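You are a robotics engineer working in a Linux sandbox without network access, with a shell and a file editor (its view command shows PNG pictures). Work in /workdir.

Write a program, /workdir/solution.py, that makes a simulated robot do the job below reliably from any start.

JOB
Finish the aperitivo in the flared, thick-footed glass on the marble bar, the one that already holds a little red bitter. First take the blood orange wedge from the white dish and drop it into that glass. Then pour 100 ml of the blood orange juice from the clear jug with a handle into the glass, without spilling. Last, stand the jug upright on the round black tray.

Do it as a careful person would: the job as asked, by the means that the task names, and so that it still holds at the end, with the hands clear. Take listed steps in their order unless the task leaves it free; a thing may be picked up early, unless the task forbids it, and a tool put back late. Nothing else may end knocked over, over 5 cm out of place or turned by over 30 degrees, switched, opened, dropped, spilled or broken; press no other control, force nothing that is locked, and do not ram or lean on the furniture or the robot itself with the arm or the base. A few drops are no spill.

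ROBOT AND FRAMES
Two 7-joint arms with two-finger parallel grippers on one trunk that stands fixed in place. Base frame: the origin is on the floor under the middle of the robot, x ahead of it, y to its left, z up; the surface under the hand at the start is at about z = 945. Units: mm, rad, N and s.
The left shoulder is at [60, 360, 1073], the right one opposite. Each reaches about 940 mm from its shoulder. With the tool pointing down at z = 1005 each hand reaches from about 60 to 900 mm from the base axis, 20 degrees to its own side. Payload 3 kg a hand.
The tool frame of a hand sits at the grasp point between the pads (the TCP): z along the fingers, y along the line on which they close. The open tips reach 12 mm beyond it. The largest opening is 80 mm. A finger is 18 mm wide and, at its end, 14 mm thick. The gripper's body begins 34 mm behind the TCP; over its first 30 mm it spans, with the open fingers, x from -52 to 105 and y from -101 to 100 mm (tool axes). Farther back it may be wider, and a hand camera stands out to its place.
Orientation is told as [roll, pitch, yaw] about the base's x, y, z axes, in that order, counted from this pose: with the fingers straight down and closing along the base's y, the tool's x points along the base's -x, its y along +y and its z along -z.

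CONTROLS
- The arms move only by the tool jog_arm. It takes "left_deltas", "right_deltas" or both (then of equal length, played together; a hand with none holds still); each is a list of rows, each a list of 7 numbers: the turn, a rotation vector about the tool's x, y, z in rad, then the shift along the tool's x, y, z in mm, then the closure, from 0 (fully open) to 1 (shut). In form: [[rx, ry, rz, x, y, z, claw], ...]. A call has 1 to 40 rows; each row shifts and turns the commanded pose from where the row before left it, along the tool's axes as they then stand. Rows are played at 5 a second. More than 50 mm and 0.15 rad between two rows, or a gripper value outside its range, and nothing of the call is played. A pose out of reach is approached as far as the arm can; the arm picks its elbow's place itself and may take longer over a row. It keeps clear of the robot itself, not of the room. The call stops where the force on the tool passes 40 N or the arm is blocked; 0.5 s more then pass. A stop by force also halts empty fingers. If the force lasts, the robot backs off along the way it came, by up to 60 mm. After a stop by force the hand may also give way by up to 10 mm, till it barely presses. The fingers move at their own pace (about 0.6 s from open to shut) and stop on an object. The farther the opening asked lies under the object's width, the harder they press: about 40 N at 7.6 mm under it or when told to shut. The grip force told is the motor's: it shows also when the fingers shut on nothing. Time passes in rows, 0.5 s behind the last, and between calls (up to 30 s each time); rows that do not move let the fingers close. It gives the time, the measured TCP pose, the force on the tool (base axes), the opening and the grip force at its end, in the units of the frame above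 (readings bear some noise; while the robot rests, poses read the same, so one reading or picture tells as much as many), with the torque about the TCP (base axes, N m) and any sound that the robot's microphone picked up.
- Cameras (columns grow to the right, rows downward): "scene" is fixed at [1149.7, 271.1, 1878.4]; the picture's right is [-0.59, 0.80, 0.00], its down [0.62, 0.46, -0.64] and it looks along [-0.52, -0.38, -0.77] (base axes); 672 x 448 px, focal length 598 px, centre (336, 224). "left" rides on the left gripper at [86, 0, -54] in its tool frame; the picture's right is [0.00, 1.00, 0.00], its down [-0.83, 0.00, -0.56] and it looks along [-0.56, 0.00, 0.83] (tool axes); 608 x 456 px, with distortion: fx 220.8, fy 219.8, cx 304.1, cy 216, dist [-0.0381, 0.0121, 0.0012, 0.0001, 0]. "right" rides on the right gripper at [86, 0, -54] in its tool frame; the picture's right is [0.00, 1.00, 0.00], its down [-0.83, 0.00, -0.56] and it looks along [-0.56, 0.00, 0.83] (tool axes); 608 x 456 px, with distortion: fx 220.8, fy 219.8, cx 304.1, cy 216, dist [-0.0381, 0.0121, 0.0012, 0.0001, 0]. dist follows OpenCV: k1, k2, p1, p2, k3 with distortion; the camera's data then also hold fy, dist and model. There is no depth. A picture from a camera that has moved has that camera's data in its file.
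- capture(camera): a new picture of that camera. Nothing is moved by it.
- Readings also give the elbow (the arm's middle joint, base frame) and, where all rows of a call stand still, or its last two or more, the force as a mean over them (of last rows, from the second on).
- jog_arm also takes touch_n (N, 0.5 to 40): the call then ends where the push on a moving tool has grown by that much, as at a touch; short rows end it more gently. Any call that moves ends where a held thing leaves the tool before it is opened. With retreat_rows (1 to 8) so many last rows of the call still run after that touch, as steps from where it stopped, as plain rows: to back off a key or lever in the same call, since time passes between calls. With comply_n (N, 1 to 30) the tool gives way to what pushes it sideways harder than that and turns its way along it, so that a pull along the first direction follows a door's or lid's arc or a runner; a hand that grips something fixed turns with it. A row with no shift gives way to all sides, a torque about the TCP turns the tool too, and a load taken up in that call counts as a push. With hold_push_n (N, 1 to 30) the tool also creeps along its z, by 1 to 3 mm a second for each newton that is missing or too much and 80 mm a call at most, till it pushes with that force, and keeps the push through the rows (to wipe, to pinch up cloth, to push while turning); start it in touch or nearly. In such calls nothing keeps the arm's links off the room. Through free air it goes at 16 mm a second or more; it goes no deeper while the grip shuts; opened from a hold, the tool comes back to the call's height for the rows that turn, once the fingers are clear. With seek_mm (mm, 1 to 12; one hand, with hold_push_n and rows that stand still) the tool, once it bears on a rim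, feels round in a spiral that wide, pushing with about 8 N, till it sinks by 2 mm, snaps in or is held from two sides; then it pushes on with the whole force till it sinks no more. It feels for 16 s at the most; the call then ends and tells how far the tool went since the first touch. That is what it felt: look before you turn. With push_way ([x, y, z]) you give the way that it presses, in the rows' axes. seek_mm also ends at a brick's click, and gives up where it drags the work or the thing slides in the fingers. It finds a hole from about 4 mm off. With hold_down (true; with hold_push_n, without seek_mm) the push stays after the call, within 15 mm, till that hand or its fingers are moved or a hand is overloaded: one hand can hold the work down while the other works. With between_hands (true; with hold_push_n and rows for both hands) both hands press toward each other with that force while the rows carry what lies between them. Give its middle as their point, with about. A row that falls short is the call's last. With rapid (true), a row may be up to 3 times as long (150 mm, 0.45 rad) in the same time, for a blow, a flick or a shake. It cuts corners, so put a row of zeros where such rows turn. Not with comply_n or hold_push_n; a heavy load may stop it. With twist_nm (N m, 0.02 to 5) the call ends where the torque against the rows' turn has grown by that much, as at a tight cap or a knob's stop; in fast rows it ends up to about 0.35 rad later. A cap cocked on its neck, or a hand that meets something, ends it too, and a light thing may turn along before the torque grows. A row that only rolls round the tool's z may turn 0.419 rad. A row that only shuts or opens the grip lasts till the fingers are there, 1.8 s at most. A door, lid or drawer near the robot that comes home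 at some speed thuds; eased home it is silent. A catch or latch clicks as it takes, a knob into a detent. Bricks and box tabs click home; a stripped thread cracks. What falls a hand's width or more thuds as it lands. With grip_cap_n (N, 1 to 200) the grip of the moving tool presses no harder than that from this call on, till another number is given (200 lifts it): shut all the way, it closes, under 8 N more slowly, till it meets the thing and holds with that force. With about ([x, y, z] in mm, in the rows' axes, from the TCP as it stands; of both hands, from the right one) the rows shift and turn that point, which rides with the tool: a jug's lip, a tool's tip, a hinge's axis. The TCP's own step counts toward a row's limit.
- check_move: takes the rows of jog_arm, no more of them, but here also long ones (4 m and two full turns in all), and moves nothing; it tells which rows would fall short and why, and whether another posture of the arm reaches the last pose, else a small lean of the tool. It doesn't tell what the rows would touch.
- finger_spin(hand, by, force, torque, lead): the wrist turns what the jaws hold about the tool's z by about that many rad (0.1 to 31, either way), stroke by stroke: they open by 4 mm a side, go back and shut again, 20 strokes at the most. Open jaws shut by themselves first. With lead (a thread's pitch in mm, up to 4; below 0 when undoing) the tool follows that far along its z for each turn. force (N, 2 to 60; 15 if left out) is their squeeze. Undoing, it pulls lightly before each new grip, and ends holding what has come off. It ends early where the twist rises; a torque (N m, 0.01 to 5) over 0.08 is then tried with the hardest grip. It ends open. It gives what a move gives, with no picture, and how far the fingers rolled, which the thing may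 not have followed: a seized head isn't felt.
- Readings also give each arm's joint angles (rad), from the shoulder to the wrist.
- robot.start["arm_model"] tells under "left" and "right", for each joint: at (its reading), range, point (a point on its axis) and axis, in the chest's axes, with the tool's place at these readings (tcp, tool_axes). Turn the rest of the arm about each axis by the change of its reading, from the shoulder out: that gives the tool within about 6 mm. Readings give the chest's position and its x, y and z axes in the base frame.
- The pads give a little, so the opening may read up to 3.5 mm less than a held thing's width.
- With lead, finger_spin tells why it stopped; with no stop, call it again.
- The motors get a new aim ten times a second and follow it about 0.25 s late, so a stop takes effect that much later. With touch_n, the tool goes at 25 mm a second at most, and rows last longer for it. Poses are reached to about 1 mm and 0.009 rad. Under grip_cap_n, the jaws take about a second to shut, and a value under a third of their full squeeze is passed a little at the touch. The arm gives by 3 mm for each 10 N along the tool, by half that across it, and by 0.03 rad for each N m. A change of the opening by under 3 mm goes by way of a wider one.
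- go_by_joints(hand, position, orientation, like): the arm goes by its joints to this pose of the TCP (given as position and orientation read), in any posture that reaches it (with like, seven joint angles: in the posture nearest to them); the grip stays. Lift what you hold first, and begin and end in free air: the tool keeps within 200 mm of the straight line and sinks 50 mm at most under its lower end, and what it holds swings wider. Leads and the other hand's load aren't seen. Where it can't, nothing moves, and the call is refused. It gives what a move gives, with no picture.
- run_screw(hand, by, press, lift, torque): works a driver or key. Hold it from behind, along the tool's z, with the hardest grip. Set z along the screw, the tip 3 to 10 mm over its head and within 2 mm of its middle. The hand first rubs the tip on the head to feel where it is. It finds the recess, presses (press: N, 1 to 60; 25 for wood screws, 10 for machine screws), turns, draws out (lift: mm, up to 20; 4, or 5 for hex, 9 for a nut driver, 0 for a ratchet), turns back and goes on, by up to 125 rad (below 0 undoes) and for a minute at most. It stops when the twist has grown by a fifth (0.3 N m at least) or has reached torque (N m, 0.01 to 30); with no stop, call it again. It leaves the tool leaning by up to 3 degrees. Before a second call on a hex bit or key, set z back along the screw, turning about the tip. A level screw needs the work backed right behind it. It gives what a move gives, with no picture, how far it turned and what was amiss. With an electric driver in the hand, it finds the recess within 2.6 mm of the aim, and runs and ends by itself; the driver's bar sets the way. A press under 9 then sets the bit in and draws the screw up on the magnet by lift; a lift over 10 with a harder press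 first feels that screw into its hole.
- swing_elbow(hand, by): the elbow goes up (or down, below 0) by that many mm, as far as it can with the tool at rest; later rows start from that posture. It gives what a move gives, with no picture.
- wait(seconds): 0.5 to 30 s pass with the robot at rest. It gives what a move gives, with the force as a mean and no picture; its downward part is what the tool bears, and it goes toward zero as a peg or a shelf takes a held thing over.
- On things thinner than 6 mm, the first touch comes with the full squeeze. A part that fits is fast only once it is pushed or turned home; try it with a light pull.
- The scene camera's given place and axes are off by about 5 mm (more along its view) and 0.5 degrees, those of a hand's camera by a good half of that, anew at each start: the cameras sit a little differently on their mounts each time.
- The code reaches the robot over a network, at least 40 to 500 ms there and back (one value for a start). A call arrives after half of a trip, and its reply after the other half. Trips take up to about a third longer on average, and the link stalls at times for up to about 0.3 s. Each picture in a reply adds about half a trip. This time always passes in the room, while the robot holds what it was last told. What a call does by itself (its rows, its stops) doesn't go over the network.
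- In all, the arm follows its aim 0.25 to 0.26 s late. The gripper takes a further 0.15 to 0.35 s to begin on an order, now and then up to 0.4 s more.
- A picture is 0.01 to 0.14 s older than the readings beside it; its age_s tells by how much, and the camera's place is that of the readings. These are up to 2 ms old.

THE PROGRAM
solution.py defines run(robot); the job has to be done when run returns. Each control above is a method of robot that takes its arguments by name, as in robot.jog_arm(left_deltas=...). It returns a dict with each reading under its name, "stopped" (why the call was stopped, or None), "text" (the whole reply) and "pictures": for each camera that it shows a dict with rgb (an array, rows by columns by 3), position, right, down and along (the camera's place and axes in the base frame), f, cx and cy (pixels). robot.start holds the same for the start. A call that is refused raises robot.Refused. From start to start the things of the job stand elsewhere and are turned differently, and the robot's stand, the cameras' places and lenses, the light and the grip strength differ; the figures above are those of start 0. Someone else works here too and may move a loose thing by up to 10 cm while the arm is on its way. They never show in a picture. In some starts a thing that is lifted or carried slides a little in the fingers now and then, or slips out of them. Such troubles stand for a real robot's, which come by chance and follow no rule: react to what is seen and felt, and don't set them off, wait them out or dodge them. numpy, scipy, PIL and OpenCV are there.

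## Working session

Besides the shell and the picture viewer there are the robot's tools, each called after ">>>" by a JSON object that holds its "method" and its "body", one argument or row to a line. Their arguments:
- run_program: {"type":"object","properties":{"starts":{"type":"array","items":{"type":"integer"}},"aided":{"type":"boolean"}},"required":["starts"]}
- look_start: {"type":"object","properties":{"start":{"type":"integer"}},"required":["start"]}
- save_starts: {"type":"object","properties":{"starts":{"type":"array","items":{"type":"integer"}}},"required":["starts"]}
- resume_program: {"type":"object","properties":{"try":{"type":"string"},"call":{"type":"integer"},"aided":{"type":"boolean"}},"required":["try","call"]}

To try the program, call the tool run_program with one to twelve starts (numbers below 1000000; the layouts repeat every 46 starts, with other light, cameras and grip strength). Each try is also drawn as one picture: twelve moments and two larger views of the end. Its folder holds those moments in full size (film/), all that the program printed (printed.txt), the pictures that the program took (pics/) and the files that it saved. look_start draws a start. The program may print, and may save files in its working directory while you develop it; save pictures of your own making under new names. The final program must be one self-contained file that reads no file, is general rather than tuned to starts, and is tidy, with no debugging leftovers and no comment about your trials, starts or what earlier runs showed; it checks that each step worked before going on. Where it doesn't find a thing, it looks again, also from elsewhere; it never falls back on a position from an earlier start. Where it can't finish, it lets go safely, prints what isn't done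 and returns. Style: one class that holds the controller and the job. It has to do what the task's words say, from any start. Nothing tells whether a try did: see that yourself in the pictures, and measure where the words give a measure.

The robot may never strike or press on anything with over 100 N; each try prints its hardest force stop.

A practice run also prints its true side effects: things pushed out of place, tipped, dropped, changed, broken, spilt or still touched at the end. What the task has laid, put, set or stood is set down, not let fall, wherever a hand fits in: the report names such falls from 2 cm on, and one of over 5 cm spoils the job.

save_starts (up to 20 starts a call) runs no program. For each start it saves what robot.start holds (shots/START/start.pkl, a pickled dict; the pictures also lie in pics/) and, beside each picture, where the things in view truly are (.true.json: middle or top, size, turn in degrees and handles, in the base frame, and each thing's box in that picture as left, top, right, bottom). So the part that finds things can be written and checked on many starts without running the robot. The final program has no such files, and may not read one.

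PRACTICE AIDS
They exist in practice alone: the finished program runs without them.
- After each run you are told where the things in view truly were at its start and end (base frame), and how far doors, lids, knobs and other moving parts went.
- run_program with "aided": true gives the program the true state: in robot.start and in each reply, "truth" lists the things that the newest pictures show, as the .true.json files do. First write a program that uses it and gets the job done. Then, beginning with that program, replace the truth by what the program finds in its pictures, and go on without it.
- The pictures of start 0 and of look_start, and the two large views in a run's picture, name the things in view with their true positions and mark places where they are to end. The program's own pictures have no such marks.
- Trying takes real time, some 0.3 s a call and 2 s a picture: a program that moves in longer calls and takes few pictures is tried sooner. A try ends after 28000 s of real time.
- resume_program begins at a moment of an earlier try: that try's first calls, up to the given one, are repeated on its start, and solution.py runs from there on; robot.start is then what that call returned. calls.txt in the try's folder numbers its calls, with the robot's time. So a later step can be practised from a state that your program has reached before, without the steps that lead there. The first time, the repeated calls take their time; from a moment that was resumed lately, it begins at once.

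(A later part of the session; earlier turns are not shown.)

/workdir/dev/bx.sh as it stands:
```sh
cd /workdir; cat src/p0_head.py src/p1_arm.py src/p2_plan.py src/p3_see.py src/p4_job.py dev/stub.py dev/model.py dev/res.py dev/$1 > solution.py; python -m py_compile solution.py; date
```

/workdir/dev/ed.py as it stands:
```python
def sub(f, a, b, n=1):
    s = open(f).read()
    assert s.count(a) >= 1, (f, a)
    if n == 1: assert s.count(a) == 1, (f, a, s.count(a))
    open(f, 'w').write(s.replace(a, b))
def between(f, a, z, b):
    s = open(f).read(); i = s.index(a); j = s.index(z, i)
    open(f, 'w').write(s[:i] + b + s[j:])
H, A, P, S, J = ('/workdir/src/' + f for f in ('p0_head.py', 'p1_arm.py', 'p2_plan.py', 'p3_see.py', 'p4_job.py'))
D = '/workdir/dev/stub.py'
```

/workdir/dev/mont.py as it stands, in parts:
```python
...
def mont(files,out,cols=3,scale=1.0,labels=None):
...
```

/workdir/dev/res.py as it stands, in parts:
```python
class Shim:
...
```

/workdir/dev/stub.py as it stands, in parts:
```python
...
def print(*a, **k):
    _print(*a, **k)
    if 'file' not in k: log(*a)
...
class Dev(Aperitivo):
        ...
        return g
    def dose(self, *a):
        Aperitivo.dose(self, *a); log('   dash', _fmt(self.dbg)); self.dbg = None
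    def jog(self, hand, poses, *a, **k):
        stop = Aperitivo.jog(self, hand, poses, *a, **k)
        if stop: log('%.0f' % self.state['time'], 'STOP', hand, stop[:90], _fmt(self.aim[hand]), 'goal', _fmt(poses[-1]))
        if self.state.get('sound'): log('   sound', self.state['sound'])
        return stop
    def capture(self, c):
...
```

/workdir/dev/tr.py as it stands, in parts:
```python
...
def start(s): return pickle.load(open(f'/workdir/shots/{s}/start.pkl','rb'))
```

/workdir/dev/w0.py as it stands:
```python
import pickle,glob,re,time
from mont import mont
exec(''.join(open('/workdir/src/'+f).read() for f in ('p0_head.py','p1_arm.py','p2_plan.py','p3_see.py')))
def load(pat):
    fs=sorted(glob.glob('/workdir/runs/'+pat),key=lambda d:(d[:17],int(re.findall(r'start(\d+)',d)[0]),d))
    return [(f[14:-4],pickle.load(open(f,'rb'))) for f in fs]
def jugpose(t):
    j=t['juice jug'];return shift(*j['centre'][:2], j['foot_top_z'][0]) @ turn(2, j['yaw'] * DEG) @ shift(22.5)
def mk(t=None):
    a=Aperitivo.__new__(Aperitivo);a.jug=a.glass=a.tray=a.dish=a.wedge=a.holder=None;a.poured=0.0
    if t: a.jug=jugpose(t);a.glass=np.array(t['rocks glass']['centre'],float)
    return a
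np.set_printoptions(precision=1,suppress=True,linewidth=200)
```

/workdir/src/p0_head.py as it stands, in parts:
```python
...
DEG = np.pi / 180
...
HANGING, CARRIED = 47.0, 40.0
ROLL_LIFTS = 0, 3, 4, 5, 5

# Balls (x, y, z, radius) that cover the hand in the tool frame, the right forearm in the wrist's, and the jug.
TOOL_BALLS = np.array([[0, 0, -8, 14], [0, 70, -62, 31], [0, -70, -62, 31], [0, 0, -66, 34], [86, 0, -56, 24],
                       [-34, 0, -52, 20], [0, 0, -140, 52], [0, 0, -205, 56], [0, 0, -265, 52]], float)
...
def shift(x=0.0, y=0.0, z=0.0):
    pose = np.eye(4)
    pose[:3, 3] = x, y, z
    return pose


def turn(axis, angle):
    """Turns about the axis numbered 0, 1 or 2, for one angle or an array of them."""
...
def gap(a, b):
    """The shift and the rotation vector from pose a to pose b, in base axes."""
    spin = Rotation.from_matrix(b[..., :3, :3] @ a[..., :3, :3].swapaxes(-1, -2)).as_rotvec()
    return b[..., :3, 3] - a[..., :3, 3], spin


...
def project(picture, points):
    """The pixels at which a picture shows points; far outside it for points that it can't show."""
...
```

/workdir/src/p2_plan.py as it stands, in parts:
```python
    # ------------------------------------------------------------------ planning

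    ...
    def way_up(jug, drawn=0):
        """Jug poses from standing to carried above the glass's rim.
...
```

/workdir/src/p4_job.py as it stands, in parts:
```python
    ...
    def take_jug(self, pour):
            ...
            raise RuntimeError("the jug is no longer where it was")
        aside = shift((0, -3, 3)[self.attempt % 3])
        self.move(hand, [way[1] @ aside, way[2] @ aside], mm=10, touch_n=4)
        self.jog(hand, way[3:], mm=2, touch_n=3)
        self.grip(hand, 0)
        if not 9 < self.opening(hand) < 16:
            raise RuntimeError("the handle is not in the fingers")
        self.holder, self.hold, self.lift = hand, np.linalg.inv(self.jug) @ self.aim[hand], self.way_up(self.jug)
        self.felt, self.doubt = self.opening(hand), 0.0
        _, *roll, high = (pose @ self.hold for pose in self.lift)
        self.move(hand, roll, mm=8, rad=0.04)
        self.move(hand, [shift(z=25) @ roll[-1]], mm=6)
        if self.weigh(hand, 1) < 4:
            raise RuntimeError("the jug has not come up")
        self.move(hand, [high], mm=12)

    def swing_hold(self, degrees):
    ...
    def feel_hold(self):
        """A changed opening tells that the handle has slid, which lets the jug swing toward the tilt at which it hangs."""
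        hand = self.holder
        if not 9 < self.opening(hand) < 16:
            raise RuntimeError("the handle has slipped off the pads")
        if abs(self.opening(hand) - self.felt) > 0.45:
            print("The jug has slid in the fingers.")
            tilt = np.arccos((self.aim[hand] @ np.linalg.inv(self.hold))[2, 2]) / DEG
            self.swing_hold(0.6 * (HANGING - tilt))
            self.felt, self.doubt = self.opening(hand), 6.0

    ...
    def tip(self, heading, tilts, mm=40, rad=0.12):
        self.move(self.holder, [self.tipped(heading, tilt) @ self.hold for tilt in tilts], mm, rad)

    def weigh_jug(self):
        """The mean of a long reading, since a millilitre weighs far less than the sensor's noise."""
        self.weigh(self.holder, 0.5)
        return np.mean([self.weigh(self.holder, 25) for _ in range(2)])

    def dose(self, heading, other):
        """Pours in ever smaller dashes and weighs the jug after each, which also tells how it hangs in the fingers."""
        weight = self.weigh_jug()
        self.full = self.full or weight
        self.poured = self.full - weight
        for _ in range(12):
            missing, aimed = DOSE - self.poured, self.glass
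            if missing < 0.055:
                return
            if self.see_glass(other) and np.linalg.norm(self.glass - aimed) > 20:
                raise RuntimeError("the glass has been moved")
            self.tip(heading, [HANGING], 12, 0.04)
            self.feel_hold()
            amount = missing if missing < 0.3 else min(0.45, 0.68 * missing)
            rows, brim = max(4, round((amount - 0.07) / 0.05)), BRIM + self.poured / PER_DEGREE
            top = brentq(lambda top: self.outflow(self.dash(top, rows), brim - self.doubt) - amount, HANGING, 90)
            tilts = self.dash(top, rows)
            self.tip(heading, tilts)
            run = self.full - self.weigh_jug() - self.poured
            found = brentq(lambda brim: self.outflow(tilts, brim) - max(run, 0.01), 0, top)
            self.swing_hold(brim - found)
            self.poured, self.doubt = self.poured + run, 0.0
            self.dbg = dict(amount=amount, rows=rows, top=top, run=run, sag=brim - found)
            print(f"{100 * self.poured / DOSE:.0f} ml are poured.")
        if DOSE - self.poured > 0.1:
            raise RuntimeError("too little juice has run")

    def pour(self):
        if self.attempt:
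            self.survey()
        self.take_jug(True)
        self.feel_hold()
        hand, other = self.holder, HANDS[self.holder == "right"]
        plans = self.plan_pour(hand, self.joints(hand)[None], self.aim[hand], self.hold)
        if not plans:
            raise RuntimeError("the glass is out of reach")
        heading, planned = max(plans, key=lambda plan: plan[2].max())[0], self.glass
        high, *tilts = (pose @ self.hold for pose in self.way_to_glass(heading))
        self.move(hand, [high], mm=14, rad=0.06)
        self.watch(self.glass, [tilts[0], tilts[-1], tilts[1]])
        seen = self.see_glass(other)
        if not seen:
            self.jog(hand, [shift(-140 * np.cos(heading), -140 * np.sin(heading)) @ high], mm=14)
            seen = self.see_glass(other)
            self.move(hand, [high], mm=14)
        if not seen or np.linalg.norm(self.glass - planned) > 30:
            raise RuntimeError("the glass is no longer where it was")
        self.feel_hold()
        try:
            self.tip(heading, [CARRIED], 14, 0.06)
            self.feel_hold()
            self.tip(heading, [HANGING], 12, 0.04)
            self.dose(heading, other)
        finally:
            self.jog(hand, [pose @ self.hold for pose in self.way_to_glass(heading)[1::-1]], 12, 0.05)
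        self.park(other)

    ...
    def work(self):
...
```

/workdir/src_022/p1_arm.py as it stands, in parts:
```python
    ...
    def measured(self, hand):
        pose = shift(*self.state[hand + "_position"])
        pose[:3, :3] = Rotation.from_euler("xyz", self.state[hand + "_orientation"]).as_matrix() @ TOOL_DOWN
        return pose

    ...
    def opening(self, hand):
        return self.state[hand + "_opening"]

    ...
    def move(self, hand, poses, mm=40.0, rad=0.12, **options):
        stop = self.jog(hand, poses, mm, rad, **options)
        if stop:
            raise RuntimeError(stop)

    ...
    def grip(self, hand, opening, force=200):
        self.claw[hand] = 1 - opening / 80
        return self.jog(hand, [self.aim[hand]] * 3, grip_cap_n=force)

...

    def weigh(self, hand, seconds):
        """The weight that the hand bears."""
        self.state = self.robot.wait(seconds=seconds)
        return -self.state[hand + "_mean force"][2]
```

View /workdir/runs/026_start47/film.png

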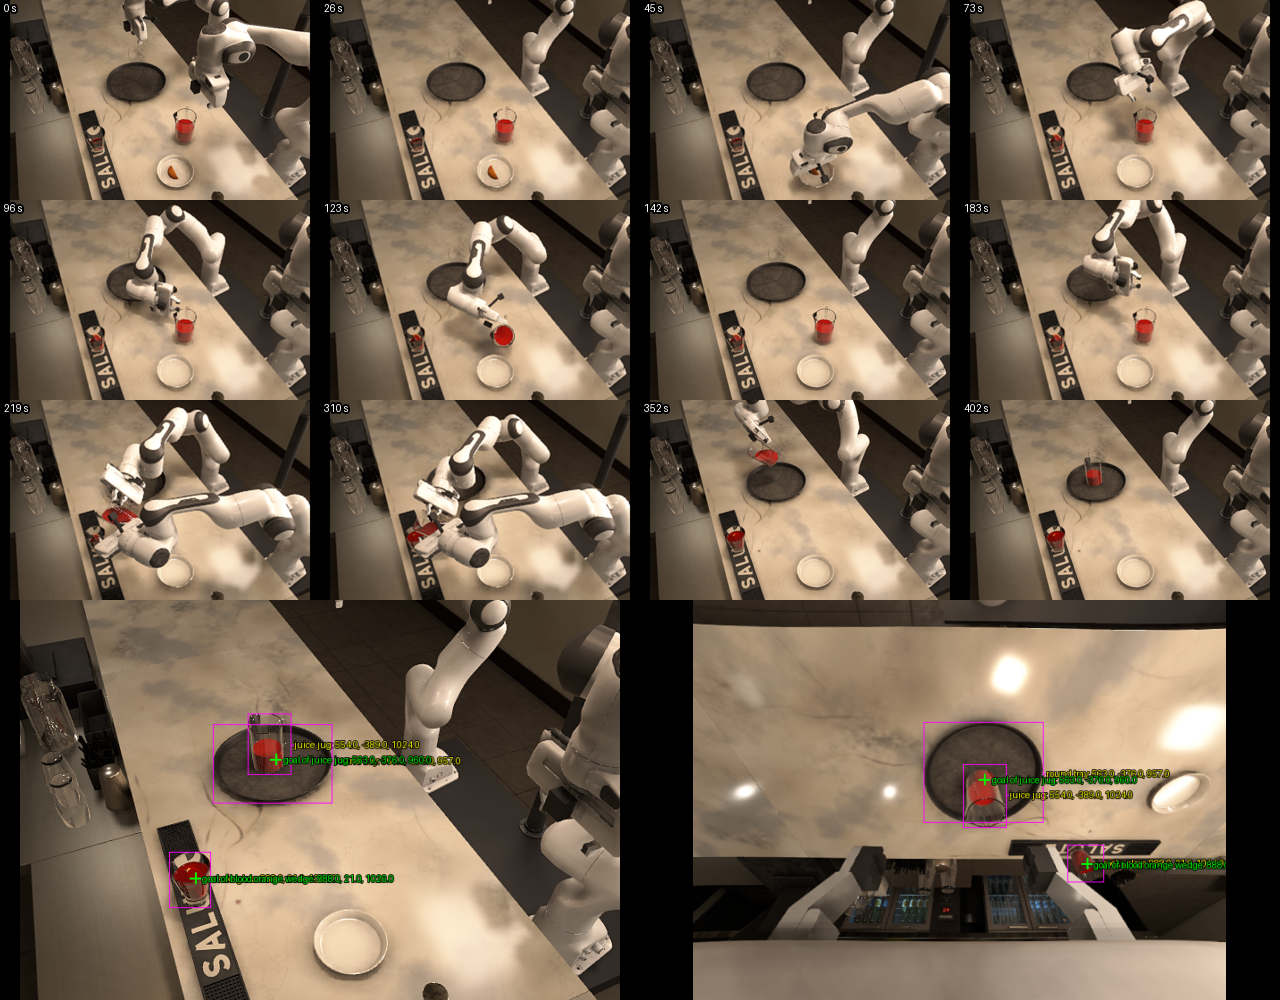

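```bash
cd /workdir; cat > dev/x2.py <<'EOF'
def run(robot):
    a = Dev(Shim(robot)); hand = 'right'; a.claw[hand] = 1
    jug = shift(484.9, 101.1, 945) @ turn(2, 58 * DEG)
    hold = np.linalg.inv(jug) @ a.aim[hand]
    print(np.round(hold, 2))
    def show(tag, shot=True):
        s = a.state
        print(tag, 't %.1f' % s['time'], 'off', np.round(gap(a.aim[hand], a.measured(hand))[0], 1), 'op', s[hand + '_opening'], 'ff', s[hand + '_finger_force'], 'F', s[hand + '_contact_force'], s.get(hand + '_mean force'), 'M', s[hand + '_moment'], 'q', s[hand + '_joint angles'])
        if shot:
            a.holder, a.hold = hand, hold; a.capture('scene')
    show('start')
    _, *roll, high = (p @ hold for p in a.way_up(jug))
    for k, p in enumerate(roll):
        a.jog(hand, [p], mm=8, rad=0.04); show(k)
    a.jog(hand, [shift(z=25) @ roll[-1]], mm=6); show('up', False)
    for k in range(3):
        a.weigh(hand, 1); show('wait', k == 2)
    print(a.state['text'])
    a.jog(hand, [high], mm=12); show('high')
    a.weigh(hand, 1); show('wait', False)
EOF
sh dev/bx.sh x2.py
```

```text
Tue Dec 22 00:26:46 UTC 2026
```

>>> {"method": "resume_program", "body": {
  "try": "026_start47",
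  "call": 48,
  "aided": true
}}

```text
start 47: the program ran to its end; ended at 125 s after 17 calls; force stops 0; side effects: juice jug tipped; juice jug is still touched; picture: runs/027_start47/film.png
truly, at the start (base frame, mm): blood orange wedge middle [627.0, 265.0, 966.0], turned -90.0 degrees; rocks glass middle [888.0, 21.0, 1014.0], turned -118.0 degrees; juice jug middle [473.0, 82.0, 1020.0], turned 58.0 degrees; round tray middle [563.0, -376.0, 957.0], turned 93.0 degrees; garnish dish middle [610.0, 265.0, 957.0], turned -90.0 degrees; jigger middle [530.0, 465.0, 986.0], turned -90.0 degrees
truly, at the end (base frame, mm): blood orange wedge middle [881.0, 6.0, 1010.0], turned 117.0 degrees; rocks glass middle [888.0, 21.0, 1014.0], turned -118.0 degrees; juice jug middle [508.0, 134.0, 1198.0], turned 58.0 degrees; round tray middle [563.0, -376.0, 957.0], turned 93.0 degrees; garnish dish middle [610.0, 265.0, 957.0], turned -90.0 degrees; jigger middle [530.0, 465.0, 986.0], turned -90.0 degrees
t 103.7 off [0. 0. 0.] op 12.4 ff 25.2 F [-0.1, -0.1, 1.7] [0.21, -0.17, 0.88] M [0.09, -0.04, 0.05] q [-0.702, 0.974, 1.372, 2.063, 0.716, 1.1, -0.485]
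0 t 105.8 off [ 0.5 -1.  -1.4] op 12.4 ff 24.8 F [-0.7, 0.1, -7.6] None M [-0.11, 0.14, 0.01] q [-0.628, 0.902, 1.349, 1.977, 0.728, 1.119, -0.267]
1 t 107.8 off [ 0.7  0.2 -1.9] op 12.4 ff 25.1 F [0.3, -0.5, -8.6] None M [-0.16, 0.11, 0.02] q [-0.527, 0.859, 1.3, 1.871, 0.723, 1.136, -0.058]
2 t 109.9 off [ 0.7  0.2 -0.4] op 12.4 ff 25.3 F [0.5, 0.7, -9.2] None M [-0.04, 0.05, -0.03] q [-0.401, 0.843, 1.227, 1.735, 0.688, 1.182, 0.161]
3 t 112.0 off [ 1.5 -0.4 -1. ] op 12.4 ff 25.2 F [0.3, -0.9, -8.9] None M [0.03, -0.05, -0.02] q [-0.264, 0.859, 1.14, 1.581, 0.644, 1.232, 0.386]
up t 114.2 off [ 0.9 -0.  -2.5] op 12.4 ff 24.7 F [0.0, 0.0, -3.2] None M [0.08, -0.03, 0.03] q [-0.269, 0.833, 1.155, 1.564, 0.654, 1.251, 0.417]
wait t 115.9 off [ 0.8 -0.  -2.5] op 12.2 ff 25.5 F [-0.1, -0.9, -2.5] [-0.04, 0.16, -2.43] M [0.06, -0.03, 0.02] q [-0.269, 0.833, 1.157, 1.564, 0.654, 1.251, 0.417]
wait t 117.6 off [ 0.8 -0.  -2.5] op 12.2 ff 25.2 F [0.0, 0.5, -2.4] [0.06, -0.13, -2.55] M [0.08, -0.03, 0.0] q [-0.269, 0.833, 1.157, 1.564, 0.654, 1.251, 0.417]
wait t 119.3 off [ 0.9 -0.  -2.5] op 12.2 ff 25.1 F [-0.3, 0.1, -2.3] [0.14, -0.06, -2.35] M [0.05, -0.02, 0.03] q [-0.269, 0.833, 1.157, 1.564, 0.654, 1.251, 0.417]
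time: 119.3
left_position: [350.1, 450.3, 1400.0]
left_orientation: [0.002, -0.002, -0.002]
left_contact_force: [0.4, 0.8, -0.1]
left_mean force: [-0.16, -0.18, -0.03]
left_moment: [0.0, -0.02, -0.01]
left_opening: 79.8
left_finger_force: 0.1
left_joint angles: [-0.305, -0.588, 0.003, 1.759, 0.0, 1.967, -0.305]
left_elbow: [-43.5, 330.2, 1384.2]
right_position: [511.4, 143.0, 1139.6]
right_orientation: [1.305, 0.648, 0.572]
right_contact_force: [-0.3, 0.1, -2.3]
right_mean force: [0.14, -0.06, -2.35]
right_moment: [0.05, -0.02, 0.03]
right_opening: 12.2
right_finger_force: 25.1
right_joint angles: [-0.269, 0.833, 1.157, 1.564, 0.654, 1.251, 0.417]
right_elbow: [327.2, -355.4, 1257.0]
chest position: [0.3, 0.0, 1072.9]
chest axes: [[1.0, 0.0, -0.0001], [0.0, 1.0, 0.0], [0.0001, 0.0, 1.0]]
high t 122.7 off [ 1.9 -1.  -0.5] op 12.2 ff 25.3 F [-0.5, -0.1, -7.8] None M [0.07, -0.05, -0.02] q [-0.265, 0.756, 1.232, 1.391, 0.668, 1.358, 0.614]
wait t 124.8 off [ 1.9 -1.  -0.4] op 12.2 ff 25.3 F [0.5, 0.2, -8.9] [0.2, 0.05, -8.46] M [0.04, -0.06, -0.01] q [-0.265, 0.754, 1.232, 1.391, 0.668, 1.356, 0.614]
```

```bash
cd /workdir; grep "truth off" runs/027_start47/log.txt; ls runs/027_start47 runs/027_start47/film; cd dev; python - <<'EOF'
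from w0 import *
L=load('027_start47/c*.pkl');ims=[]
for n,d in L:
    j=d['truth']['juice jug'];print(n,j['centre'],j['tilt'],j['yaw'],j.get('foot_top_z'))
    im=d['pic']['rgb'];c=project(d['pic'],[[500,100,1080]])[0].astype(int);ims.append(cv2.resize(im[max(0,c[1]-130):c[1]+70,c[0]-130:c[0]+90],None,fx=2,fy=2,interpolation=cv2.INTER_CUBIC))
mont(ims,'/tmp/a.png',4,1,[n for n,_ in L])
EOF
```

```text
     truth off [-1 -1  0] tilt -0.0 yaw 0
     truth off [-2  1 -2] tilt 1.5 yaw 0
     truth off [-2  1 -1] tilt 1.8 yaw 0
     truth off [-2  0 -1] tilt 1.2 yaw 0
     truth off [-1  0 -1] tilt 1.0 yaw 0
     truth off [-1  0 -1] tilt 1.0 yaw 0
     truth off [-1  0 -1] tilt 1.0 yaw 0
runs/027_start47:
c01_scene.pkl
c02_scene.pkl
c03_scene.pkl
c04_scene.pkl
c05_scene.pkl
c06_scene.pkl
c07_scene.pkl
calls.txt
film
film.png
log.txt
pics
printed.txt
solution.py

runs/027_start47/film:
00_0s.png
01_12s.png
02_22s.png
03_44s.png
04_60s.png
05_73s.png
06_89s.png
07_102s.png
08_106s.png
09_112s.png
10_119s.png
11_125s.png
027_start47/c01_scene [473.0, 81.0, 1020.0] 0 58.0 [945.0, 1095.0]
027_start47/c02_scene [479.0, 91.0, 1031.0] 12 58.0 [943.0, 1120.0]
027_start47/c03_scene [487.0, 106.0, 1041.0] 22 58.0 [944.0, 1137.0]
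027_start47/c04_scene [497.0, 120.0, 1049.0] 31 58.0 [948.0, 1150.0]
027_start47/c05_scene [507.0, 135.0, 1051.0] 41 58.0 [948.0, 1155.0]
027_start47/c06_scene [507.0, 135.0, 1074.0] 41 58.0 [971.0, 1178.0]
027_start47/c07_scene [508.0, 134.0, 1198.0] 41 58.0 [1095.0, 1302.0]
```

View /tmp/a.png

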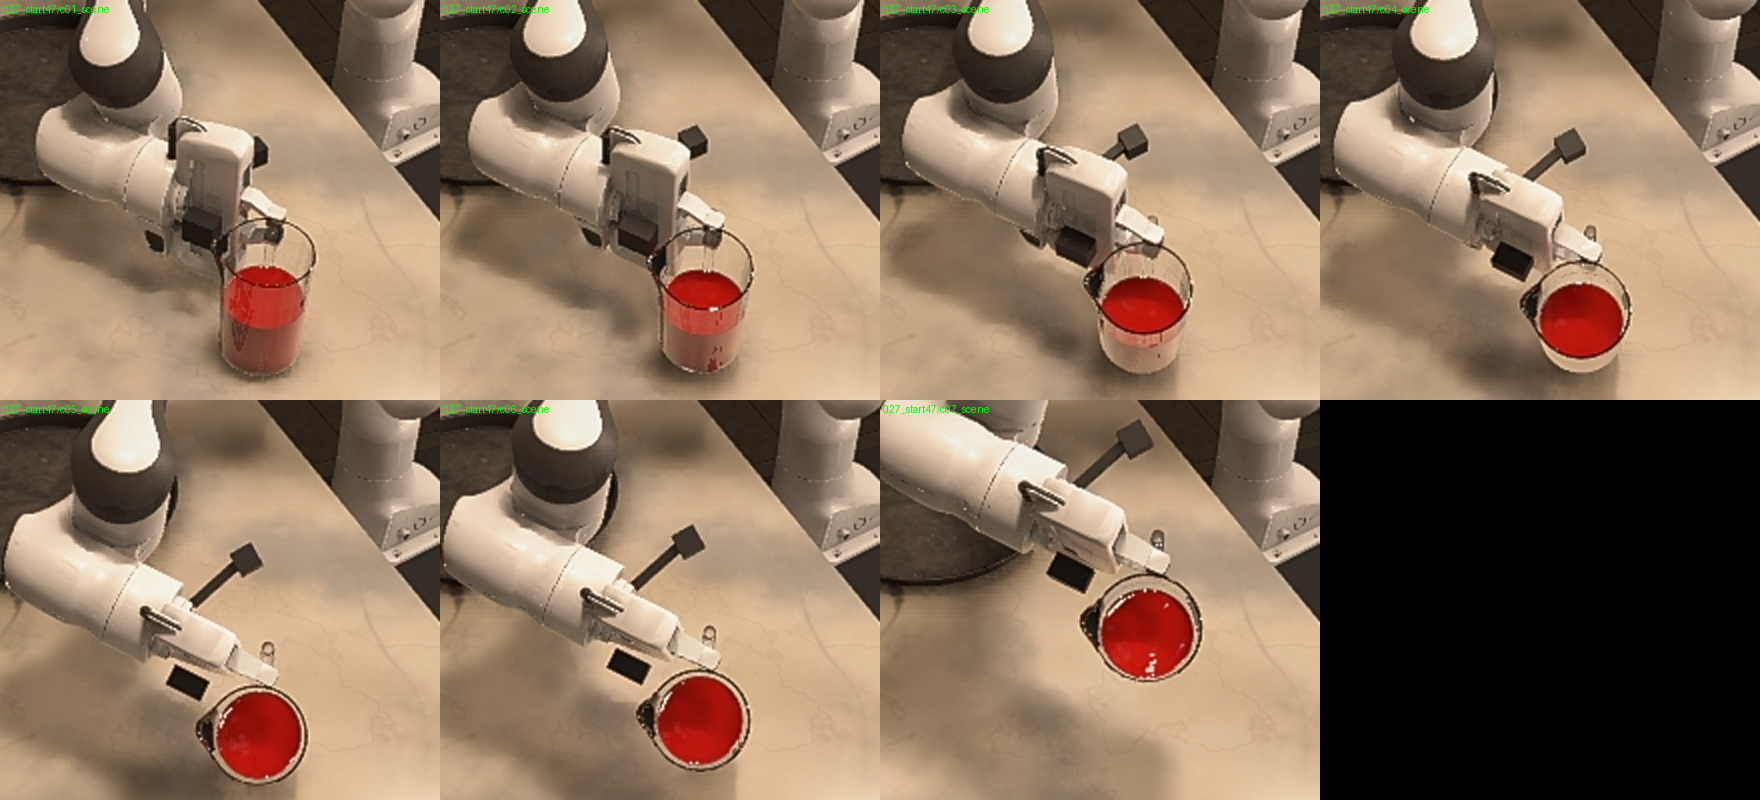

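```bash
cd /workdir/dev; python - <<'EOF'
from ed import *
sub(J, '''        self.felt, self.doubt = self.opening(hand), 0.0
        _, *roll, high = (pose @ self.hold for pose in self.lift)
        self.move(hand, roll, mm=8, rad=0.04)
        self.move(hand, [shift(z=25) @ roll[-1]], mm=6)
        if self.weigh(hand, 1) < 4:
            raise RuntimeError("the jug has not come up")
        self.move(hand, [high], mm=12)
''', '''        self.felt, self.doubt = self.opening(hand), SAG_UNFELT
        _, *roll, high = (pose @ self.hold for pose in self.lift)
        self.move(hand, roll, mm=8, rad=0.04)
        self.move(hand, [high], mm=10)
        self.feel_hold()
''')
sub(J, '''        self.take_jug(True)
        self.feel_hold()
''', '''        self.take_jug(True)
''')
sub(J, 'self.felt, self.doubt = self.opening(hand), 6.0', 'self.felt, self.doubt = self.opening(hand), SAG_AFTER_SLIDE')
sub(H, 'ROLL_LIFTS = 0, 3, 4, 5, 5\n', '''ROLL_LIFTS = 0, 3, 4, 5, 5
# The degrees by which a dash holds back while the jug's sag in the fingers has not been measured.
SAG_UNFELT, SAG_AFTER_SLIDE = 2.2, 5.0
''')
between(J, '    def weigh_jug', '    def dose', '''    def weigh_jug(self, heading):
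        """The mean of two long readings that agree, each at a pose of its own: a millilitre weighs less than the noise."""
        weights = []
        for tilt in HANGING - np.arange(6):
            self.tip(heading, [tilt, tilt, tilt])
            self.state = self.robot.wait(seconds=25)
            weight = -self.state[self.holder + "_mean force"][2]
            for earlier in weights:
                if abs(weight - earlier) < 0.1 and weight > 5:
                    return (weight + earlier) / 2
            weights.append(weight)
        raise RuntimeError("the hand does not bear the jug's weight steadily")

''')
sub(J, 'self.weigh_jug()', 'self.weigh_jug(heading)', 2)
sub(J, '''            self.feel_hold()
            self.tip(heading, [HANGING], 12, 0.04)
            self.dose''', '''            self.feel_hold()
            self.tip(heading, [HANGING], 12, 0.04)
            self.dose''')
between(A, '    def weigh(self', '    # ------------------------------------------------------------------ planning' if False else '\n\x00' if False else '    def weigh(self', '') if False else None
s = open(A).read(); i = s.index('    def weigh(self'); print(repr(s[i:]))
open(A, 'w').write(s[:i].rstrip('\n') + '\n')
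EOF
head -3 ../src/p2_plan.py; cat > x3.py <<'EOF'


class Faulty(Dev):
    """Beliefs are thrown off once each, as if the thing had been moved; the wedge is let fall once."""
    def setup(self):
        self.rng = np.random.default_rng(int(abs(self.robot.start['left_position'][0]) * 10))
        self.faults = set(self.rng.choice(['wedge', 'glass1', 'fall'], 1)) | set(self.rng.choice(['jug', 'rim', 'glass2', 'glass3', 'tray', 'tray2'], 2, replace=False))
        print('faults', sorted(map(str, self.faults)))
        return self
    def off(self, name):
        if name not in self.faults: return None
        self.faults.discard(name); a = self.rng.uniform(0, 6.28); r = self.rng.uniform(50, 100)
        v = np.array([r * np.cos(a), r * np.sin(a), 0])
        if name.startswith('glass'): v[0] = -abs(v[0]) * 0.5
        print('FAULT', name, v.round()); return v
    def plan_wedge(self):
        v = self.off('wedge')
        if v is not None: self.wedge = shift(*v) @ self.wedge
        v = self.off('glass1')
        if v is not None: self.glass = self.glass + v
        return Dev.plan_wedge(self)
    def check_wedge(self, hand):
        if self.aim[hand][0, 3] > 700 and self.aim[hand][2, 3] > 1130 and self.off('fall') is not None:
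            c = self.claw[hand]; self.grip(hand, 60); self.grip(hand, 0, 20)
        return Dev.check_wedge(self, hand)
    def plan_jug(self, pour, enough):
        plan = Dev.plan_jug(self, pour, enough)
        v = self.off('rim' if plan[3] else 'jug')
        if v is not None:
            self.jug = shift(*v) @ self.jug; plan = Dev.plan_jug(self, pour, enough)
        return plan
    def take_jug(self, pour):
        Dev.take_jug(self, pour)
        v = self.off('glass2')
        if v is not None: self.glass = self.glass + v
    def stand_on_tray(self):
        v = self.off('tray')
        if v is not None: self.tray = self.tray + v
        return Dev.stand_on_tray(self)
    def plan_landing(self, hand, *a):
        v = self.off('tray2') if self.holder and self.poured > 0.8 else None
        if v is not None:
            self.tray = self.tray + v; r = Dev.plan_landing(self, hand, *a); self.planned_off = v
            return r
        return Dev.plan_landing(self, hand, *a)
    def see_glass(self, camera):
        if self.holder and self.poured > 0.1 and self.off('glass3') is not None:
            self.glass = self.glass + (0, 40, 0); return True
        return Dev.see_glass(self, camera)


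def run(robot):
    Faulty(robot).setup().work()
EOF
cd ..; sh dev/bx.sh x3.py; python - <<'EOF'
import sys; sys.path.insert(0,'/workdir/dev')
import numpy as np
from tr import *
for s in range(46):
    try: st=start(s)
    except Exception as e: print(s,e); continue
    rng=np.random.default_rng(int(abs(st['left_position'][0])*10))
    print(s,sorted(map(str,set(rng.choice(['wedge','glass1','fall'],1))|set(rng.choice(['jug','rim','glass2','glass3','tray','tray2'],2,replace=False)))),end='; ')
EOF
```

```text
'    def weigh(self, hand, seconds):\n        """The weight that the hand bears."""\n        self.state = self.robot.wait(seconds=seconds)\n        return -self.state[hand + "_mean force"][2]\n\n'
    # ------------------------------------------------------------------ planning

    def entries(self, hand, pose, rings, most=16):
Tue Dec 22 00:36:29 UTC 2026
0 ['glass1', 'glass2', 'rim']; 1 ['fall', 'rim', 'tray']; 2 ['rim', 'tray', 'wedge']; 3 ['glass1', 'glass3', 'tray']; 4 ['glass3', 'tray', 'wedge']; 5 ['jug', 'tray2', 'wedge']; 6 ['fall', 'glass3', 'jug']; 7 ['glass2', 'jug', 'wedge']; 8 ['glass1', 'glass2', 'tray']; 9 ['glass1', 'glass2', 'tray2']; 10 ['fall', 'tray', 'tray2']; 11 ['glass2', 'glass3', 'wedge']; 12 ['fall', 'rim', 'tray2']; 13 ['glass1', 'jug', 'rim']; 14 ['glass2', 'tray', 'wedge']; 15 ['glass3', 'tray2', 'wedge']; 16 ['glass1', 'glass2', 'jug']; 17 ['fall', 'tray', 'tray2']; 18 ['glass3', 'tray2', 'wedge']; 19 ['jug', 'rim', 'wedge']; 20 ['glass1', 'glass3', 'jug']; 21 ['glass3', 'tray2', 'wedge']; 22 ['glass1', 'glass2', 'tray']; 23 ['glass1', 'rim', 'tray2']; 24 ['fall', 'glass2', 'rim']; 25 ['fall', 'rim', 'tray']; 26 ['glass1', 'glass3', 'rim']; 27 ['fall', 'glass2', 'jug']; 28 ['fall', 'jug', 'tray2']; 29 ['fall', 'glass2', 'jug']; 30 ['fall',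 'glass2', 'rim']; 31 ['glass1', 'jug', 'tray']; 32 ['fall', 'glass2', 'rim']; 33 ['glass1', 'jug', 'rim']; 34 ['fall', 'rim', 'tray2']; 35 ['glass3', 'tray', 'wedge']; 36 ['glass1', 'jug', 'rim']; 37 ['glass1', 'glass2', 'tray']; 38 ['glass1', 'glass3', 'jug']; 39 ['glass1', 'glass3', 'jug']; 40 ['fall', 'rim', 'tray2']; 41 ['glass1', 'glass2', 'tray2']; 42 ['fall', 'glass2', 'tray']; 43 ['fall', 'rim', 'tray2']; 44 ['glass1', 'glass3', 'rim']; 45 ['glass2', 'tray', 'wedge']; 
```

>>> {"method": "run_program", "body": {
  "starts": [0,1,5,6,7,20,25,31,33,2],
  "aided": true
}}

```text
start 0: the program ran to its end; ended at 588 s after 156 calls; force stops 0; side effects: none; picture: runs/028_start0/film.png
truly, at the start (base frame, mm): blood orange wedge middle [688.0, 210.0, 966.0], turned -90.0 degrees; rocks glass middle [888.0, 21.0, 1014.0], turned -118.0 degrees; juice jug middle [596.0, -103.0, 1020.0], turned 6.0 degrees; round tray middle [603.0, -436.0, 957.0], turned 163.0 degrees
truly, at the end (base frame, mm): rocks glass middle [888.0, 21.0, 1014.0], turned -118.0 degrees; juice jug middle [591.0, -427.0, 1024.0], turned -37.0 degrees; round tray middle [603.0, -436.0, 957.0], turned 163.0 degrees
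faults ['glass1', 'glass2', 'rim']
FAULT glass1 [-37. -50.   0.]
FAULT glass2 [-33. -21.   0.]
Set back: the glass is no longer where it was.
24 ml are poured.
70 ml are poured.
94 ml are poured.
103 ml are poured.
The aperitivo is finished.

start 1: the program ran to its end; ended at 339 s after 150 calls; force stops 0; side effects: none; picture: runs/028_start1/film.png
truly, at the start (base frame, mm): blood orange wedge middle [627.0, 265.0, 966.0], turned -90.0 degrees; rocks glass middle [888.0, 21.0, 1014.0], turned -118.0 degrees; juice jug middle [473.0, 82.0, 1020.0], turned 58.0 degrees; round tray middle [563.0, -376.0, 957.0], turned 93.0 degrees; garnish dish middle [610.0, 265.0, 957.0], turned -90.0 degrees; jigger middle [530.0, 465.0, 986.0], turned -90.0 degrees
truly, at the end (base frame, mm): blood orange wedge middle [806.0, -138.0, 954.0], turned -149.0 degrees; rocks glass middle [888.0, 21.0, 1014.0], turned -118.0 degrees; juice jug middle [473.0, 82.0, 1020.0], turned 58.0 degrees; round tray middle [563.0, -376.0, 957.0], turned 93.0 degrees
faults ['fall', 'rim', 'tray']
FAULT fall [-25. -46.   0.]
Set back: the wedge is not in the fingers.
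Set back: the wedge is not to be seen.
Set back: the wedge is not to be seen.
Set back: the wedge is not to be seen.
Set back: the wedge is not to be seen.
Set back: the wedge is not to be seen.
Not done: the wedge into the glass; 100 ml of juice into the glass; the jug onto the tray.

start 5: the program ran to its end; ended at 570 s after 158 calls; force stops 0; side effects: none; picture: runs/028_start5/film.png
truly, at the start (base frame, mm): blood orange wedge middle [627.0, 327.0, 966.0], turned -90.0 degrees; rocks glass middle [888.0, 21.0, 1014.0], turned -118.0 degrees; juice jug middle [631.0, 124.0, 1020.0], turned 106.0 degrees; round tray middle [551.0, -206.0, 957.0], turned 153.0 degrees; garnish dish middle [610.0, 327.0, 957.0], turned -90.0 degrees
truly, at the end (base frame, mm): blood orange wedge middle [889.0, 4.0, 1011.0], turned 152.0 degrees; rocks glass middle [888.0, 21.0, 1014.0], turned -118.0 degrees; juice jug middle [568.0, -174.0, 1024.0], turned 75.0 degrees; round tray middle [551.0, -206.0, 957.0], turned 153.0 degrees
faults ['jug', 'tray2', 'wedge']
FAULT wedge [67. 73.  0.]
Set back: the wedge is no longer where it was.
FAULT jug [-44.  55.   0.]
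Set back: the jug is no longer where it was.
24 ml are poured.
69 ml are poured.
93 ml are poured.
105 ml are poured.
FAULT tray2 [22. 48.  0.]
The aperitivo is finished.

start 6: the program ran to its end; ended at 176 s after 75 calls; force stops 0; side effects: none; picture: runs/028_start6/film.png
truly, at the start (base frame, mm): blood orange wedge middle [668.0, 210.0, 966.0], turned -90.0 degrees; rocks glass middle [888.0, 21.0, 1014.0], turned -118.0 degrees; juice jug middle [661.0, -79.0, 1020.0], turned -105.0 degrees; round tray middle [477.0, -423.0, 957.0], turned -130.0 degrees; garnish dish middle [652.0, 210.0, 957.0], turned -90.0 degrees; jigger middle [572.0, 410.0, 986.0], turned -90.0 degrees
truly, at the end (base frame, mm): blood orange wedge middle [822.0, -201.0, 963.0], turned 163.0 degrees; rocks glass middle [888.0, 21.0, 1014.0], turned -118.0 degrees; juice jug middle [661.0, -79.0, 1020.0], turned -105.0 degrees; round tray middle [477.0, -423.0, 957.0], turned -130.0 degrees
faults ['fall', 'glass3', 'jug']
FAULT fall [73. -5.  0.]
Set back: the wedge is not in the fingers.
Set back: no arm can bring the wedge to the glass.
Set back: no arm can bring the wedge to the glass.
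Set back: no arm can bring the wedge to the glass.
Set back: no arm can bring the wedge to the glass.
Set back: no arm can bring the wedge to the glass.
Not done: the wedge into the glass; 100 ml of juice into the glass; the jug onto the tray.

start 7: the program ran to its end; ended at 717 s after 213 calls; force stops 0; side effects: none; picture: runs/028_start7/film.png
truly, at the start (base frame, mm): blood orange wedge middle [577.0, 220.0, 966.0], turned -90.0 degrees; rocks glass middle [838.0, -29.0, 1014.0], turned -118.0 degrees; juice jug middle [679.0, 0.0, 1020.0], turned -141.0 degrees; round tray middle [497.0, -434.0, 957.0], turned -89.0 degrees; garnish dish middle [560.0, 220.0, 957.0], turned -90.0 degrees; jigger middle [480.0, 420.0, 986.0], turned -90.0 degrees
truly, at the end (base frame, mm): rocks glass middle [838.0, -29.0, 1014.0], turned -118.0 degrees; juice jug middle [484.0, -426.0, 1024.0], turned -37.0 degrees; round tray middle [497.0, -434.0, 957.0], turned -89.0 degrees; jigger middle [480.0, 420.0, 986.0], turned -90.0 degrees
faults ['glass2', 'jug', 'wedge']
FAULT wedge [-71.  24.   0.]
Set back: the wedge is no longer where it was.
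FAULT jug [-50. -15.   0.]
Set back: the jug is no longer where it was.
FAULT glass2 [ -3. -55.   0.]
Set back: the glass is no longer where it was.
26 ml are poured.
68 ml are poured.
90 ml are poured.
100 ml are poured.
The aperitivo is finished.

start 20: the program ran to its end; ended at 885 s after 219 calls; force stops 0; side effects: none; picture: runs/028_start20/film.png
truly, at the start (base frame, mm): blood orange wedge middle [493.0, 260.0, 966.0], turned -90.0 degrees; rocks glass middle [838.0, 71.0, 1014.0], turned -118.0 degrees; juice jug middle [656.0, 124.0, 1020.0], turned -78.0 degrees; round tray middle [567.0, -307.0, 957.0], turned -174.0 degrees
truly, at the end (base frame, mm): rocks glass middle [838.0, 71.0, 1014.0], turned -118.0 degrees; juice jug middle [543.0, -302.0, 1024.0], turned -19.0 degrees; round tray middle [567.0, -307.0, 957.0], turned -174.0 degrees; jigger middle [396.0, 460.0, 986.0], turned -90.0 degrees
faults ['glass1', 'glass3', 'jug']
FAULT glass1 [-15.  75.   0.]
FAULT jug [-45.  74.   0.]
Set back: the jug is no longer where it was.
The jug has slid in the fingers.
0 ml are poured.
3 ml are poured.
39 ml are poured.
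FAULT glass3 [-28.  -8.   0.]
Set back: the glass has been moved.
61 ml are poured.
92 ml are poured.
102 ml are poured.
The aperitivo is finished.

start 25: the program ran to its end; ended at 295 s after 150 calls; force stops 0; side effects: none; picture: runs/028_start25/film.png
truly, at the start (base frame, mm): blood orange wedge middle [577.0, 78.0, 966.0], turned -90.0 degrees; rocks glass middle [838.0, 71.0, 1014.0], turned -118.0 degrees; juice jug middle [541.0, -111.0, 1020.0], turned -140.0 degrees; round tray middle [421.0, -421.0, 957.0], turned -91.0 degrees; jigger middle [480.0, 278.0, 986.0], turned -90.0 degrees; garnish dish middle [560.0, 78.0, 957.0], turned -90.0 degrees
truly, at the end (base frame, mm): blood orange wedge middle [744.0, -104.0, 954.0], turned -174.0 degrees; rocks glass middle [838.0, 71.0, 1014.0], turned -118.0 degrees; juice jug middle [541.0, -111.0, 1020.0], turned -140.0 degrees; round tray middle [421.0, -421.0, 957.0], turned -91.0 degrees
faults ['fall', 'rim', 'tray']
FAULT fall [ 14. -78.   0.]
Set back: the wedge is not in the fingers.
Set back: the wedge is not to be seen.
Set back: the wedge is not to be seen.
Set back: the wedge is not to be seen.
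Set back: the wedge is not to be seen.
Set back: the wedge is not to be seen.
Not done: the wedge into the glass; 100 ml of juice into the glass; the jug onto the tray.

start 31: the program ran to its end; ended at 630 s after 149 calls; force stops 0; side effects: none; picture: runs/028_start31/film.png
truly, at the start (base frame, mm): blood orange wedge middle [627.0, 286.0, 966.0], turned -90.0 degrees; rocks glass middle [888.0, 21.0, 1014.0], turned -118.0 degrees; juice jug middle [514.0, 23.0, 1020.0], turned -37.0 degrees; round tray middle [612.0, -364.0, 957.0], turned 104.0 degrees
truly, at the end (base frame, mm): rocks glass middle [888.0, 21.0, 1014.0], turned -118.0 degrees; juice jug middle [571.0, -338.0, 1024.0], turned -18.0 degrees; round tray middle [612.0, -364.0, 957.0], turned 104.0 degrees
faults ['glass1', 'jug', 'tray']
FAULT glass1 [-36. -25.   0.]
FAULT jug [-56.  31.   0.]
Set back: the jug is no longer where it was.
26 ml are poured.
59 ml are poured.
88 ml are poured.
103 ml are poured.
FAULT tray [-17. -62.   0.]
Set back: it found no way there; nothing moved.
The aperitivo is finished.

start 33: the program ran to its end; ended at 504 s after 178 calls; force stops 0; side effects: none; picture: runs/028_start33/film.png
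truly, at the start (base frame, mm): blood orange wedge middle [626.0, 295.0, 966.0], turned -90.0 degrees; rocks glass middle [888.0, 71.0, 1014.0], turned -118.0 degrees; juice jug middle [711.0, -8.0, 1020.0], turned -8.0 degrees; round tray middle [522.0, -395.0, 957.0], turned 155.0 degrees; garnish dish middle [610.0, 295.0, 957.0], turned -90.0 degrees
truly, at the end (base frame, mm): blood orange wedge middle [902.0, 78.0, 1010.0], turned -19.0 degrees; rocks glass middle [888.0, 71.0, 1014.0], turned -118.0 degrees; juice jug middle [652.0, -14.0, 1020.0], turned -22.0 degrees; round tray middle [522.0, -395.0, 957.0], turned 155.0 degrees
faults ['glass1', 'jug', 'rim']
FAULT glass1 [-48.  -3.   0.]
FAULT jug [-43.  57.   0.]
Set back: the jug is no longer where it was.
Set back: the handle is not in the fingers.
FAULT rim [45. 26.  0.]
Set back: no arm can take the jug where it stands.
Set back: the jug is no longer where it was.
Set back: the jug is no longer where it was.
Set back: the jug is no longer where it was.
Not done: 100 ml of juice into the glass; the jug onto the tray.

start 2: the program ran to its end; ended at 673 s after 184 calls; force stops 0; side effects: none; picture: runs/028_start2/film.png
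truly, at the start (base frame, mm): blood orange wedge middle [677.0, 346.0, 966.0], turned -90.0 degrees; rocks glass middle [938.0, 71.0, 1014.0], turned -118.0 degrees; juice jug middle [606.0, 79.0, 1020.0], turned 50.0 degrees; round tray middle [553.0, -372.0, 957.0], turned -110.0 degrees; garnish dish middle [660.0, 346.0, 957.0], turned -90.0 degrees; jigger middle [580.0, 546.0, 986.0], turned -90.0 degrees
truly, at the end (base frame, mm): rocks glass middle [938.0, 71.0, 1014.0], turned -118.0 degrees; juice jug middle [526.0, -324.0, 1024.0], turned -41.0 degrees; round tray middle [553.0, -372.0, 957.0], turned -110.0 degrees
faults ['rim', 'tray', 'wedge']
FAULT wedge [-52. -21.   0.]
Set back: the wedge is no longer where it was.
FAULT rim [68. 60.  0.]
Set back: the jug is no longer where it was.
The jug has slid in the fingers.
-2 ml are poured.
15 ml are poured.
38 ml are poured.
85 ml are poured.
101 ml are poured.
FAULT tray [-14.  77.   0.]
The aperitivo is finished.
```

```bash
cd /workdir; sed -n '/peel_in/,$p' runs/028_start33/log.txt | grep -v "find_tray\|find_glass\|locate_glass" | cut -c1-230; echo; sed -n '/FAULT tray/,$p' runs/028_start31/log.txt | cut -c1-200
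```

```text
60 #11 peel_in_glass True | 287.31 
70 #12 locate_jug <[739.   -8.5 945. ] -7.5> | (1.14, 1.06) 
74 #13 locate_jug <[739.  -14.5 945. ] -8.0> | (1.15, 1.06) 
FAULT jug [-43.  57.   0.]
79 #13 plan_jug (left, -1, [ 0.1 -0.2  0.5  2.2 -2.   0.8  0.7], (0.51, right, [ 0.3  0.2  0.3  1.4 -0.1  1.5 -1.5], (<[ 582.7  -26.4 1224. ] -57.8>, <[ 658.8   22.2 1129. ] -57.8>, <[ 658.8   22.2 1084. ] -57.8>, <[ 658.8   22.2 
Set back: the jug is no longer where it was.
117 #14 let_go None | None 
139 #19 find_jug [736. -12. 945.] | (0.64, 0.82) 
143 #20 locate_jug <[739.   -8.5 945. ] -7.5> | (1.15, 1.07) 
147 #21 locate_jug <[739. -15. 945.] -8.0> | (1.15, 1.07) 
152 #21 plan_jug (left, 1, [-0.9  0.5  1.4  1.9  1.5  0.8 -0.6], None) | 0.51 
171 #22 jug_is_in_place True | (0.18, [-8 -6 -2]) 
Set back: the handle is not in the fingers.
189 #22 let_go None | None 
211 #27 find_jug [744. -20. 945.] | (0.63, 0.78) 
214 #28 locate_jug <[746.5 -18.5 945. ] 4.0> | (1.17, 1.12) 
218 #29 locate_jug <[746.5 -24.  945. ] 4.0> | (1.17, 1.12) 
FAULT rim [45. 26.  0.]
Set back: no arm can take the jug where it stands.
223 #29 let_go None | None 
276 #34 find_jug [744. -20. 945.] | (0.63, 0.78) 
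280 #35 locate_jug <[746.5 -18.  945. ] 4.0> | (1.17, 1.14) 
285 #36 locate_jug <[746.5 -24.  945. ] 4.0> | (1.17, 1.13) 
290 #36 plan_jug (left, 1, [-1.1  0.6  1.5  2.   1.2  0.9 -0.4], (0.51, right, [-1.7 -0.6  1.7  1.4  0.5  1.6  0.9], (<[ 621.   -95.9 1224. ] 134.0>, <[ 714.5  -51.9 1129. ] 134.0>, <[ 714.5  -51.9 1084. ] 134.0>, <[ 714.5  -51.9 
326 STOP right stopped in row 5 (right hand): the force on the tool changed by as much as was asked; the  <[ 633.9  -36.  1086.1] 108.3> goal <[ 634.2  -35.  1081. ] 108.3>
336 #37 shift_jug None | None 
340 #38 locate_jug <[678.5 -20.1 945. ] -22.0> | (1.12, 1.07) 
344 #39 locate_jug <[678.  -26.6 945. ] -22.0> | (1.12, 1.11) 
349 #39 plan_jug (left, 1, [ 0.6  0.1 -0.4  1.9  1.7  1.5 -0.5], None) | 0.53 
367 #40 jug_is_in_place False | (0.16, [-12  -4   3]) 
Set back: the jug is no longer where it was.
377 #40 let_go None | None 
399 #45 find_jug [676. -24. 945.] | (0.65, 0.84) 
403 #46 locate_jug <[678.5 -20.  945. ] -21.5> | (1.12, 1.09) 
407 #47 locate_jug <[678.  -26.5 945. ] -22.0> | (1.10, 1.12) 
412 #47 plan_jug (left, 1, [-1.   0.6  1.5  2.   1.2  0.9 -0.4], None) | 0.51 
429 #48 jug_is_in_place False | (0.17, [-9 -8 -1]) 
Set back: the jug is no longer where it was.
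440 #48 let_go None | None 
462 #53 find_jug [676. -24. 945.] | (0.65, 0.83) 
467 #54 locate_jug <[678.  -20.5 945. ] -22.0> | (1.12, 1.10) 
471 #55 locate_jug <[678.5 -26.5 945. ] -22.0> | (1.09, 1.12) 
476 #55 plan_jug (left, 1, [ 0.6  0.1 -0.4  1.9  1.7  1.5 -0.5], None) | 0.53 
494 #56 jug_is_in_place False | (0.17, [-13  -3   4]) 
Set back: the jug is no longer where it was.
504 #56 let_go None | None 
Not done: 100 ml of juice into the glass; the jug onto the tray.

FAULT tray [-17. -62.   0.]
     truth off [ 0 -2 -1] tilt -0.6 yaw 10
     truth off [ 0 -2 -1] tilt -0.6 yaw 10
     truth off [ 0 -2 -1] tilt -0.6 yaw 10
549 #30 see_tray True | (2.36, [ 611.2 -367.4  969. ], ((0.88, [ 609.2 -363.4  969. ]), (0.94, [ 614.2 -368.4  969. ]), (0.33, [ 615.2 -370.4  969. ]))) 11.9
560 #30 feel_hold None | None 11.9
     truth off [ 0 -2  0] tilt -0.6 yaw 13
     truth off [ 0 -2  0] tilt -0.6 yaw 13
     truth off [ 0 -2  0] tilt -0.6 yaw 13
560 #33 see_tray True | (2.14, [ 611.2 -368.4  969. ], ((0.88, [ 609.2 -363.4  969. ]), (0.76, [ 613.2 -369.4  969. ]), (0.31, [ 611.2 -372.4  969. ]))) 11.9
571 STOP left stopped in row 23 (left hand): the force on the tool changed by as much as was asked; the  <[ 552.2 -322.1 1111.6] -177.6> goal <[ 552.6 -323.8 1101. ] -177.5>
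571 #33 lower_jug True | (stopped in row 23 (left hand): the force on the tool changed by as muc, -4.39) 11.5
578 STOP left stopped in row 4 (left hand): the force on the tool changed by as much as was asked; the c <[ 537.8 -318.4 1081.4] 176.7> goal <[ 539.  -316.5 1067. ] 177.2>
593 #33 release_jug None | None 
Set back: it found no way there; nothing moved.
606 #37 let_go None | None 
630 #42 find_tray [ 612. -364.  945.] | 0.81 
630 #42 find_jug [ 592. -348.  945.] | (0.59, 0.62) 
630 #42 locate_glass [ 894.8   20.1 1072. ] | (1.67, [ 894.8   20.1 1072. ]) 
630 #42 find_glass [ 894.8   20.1 1072. ] | (1.67, [ 894.8   20.1 1072. ]) 
The aperitivo is finished.
```

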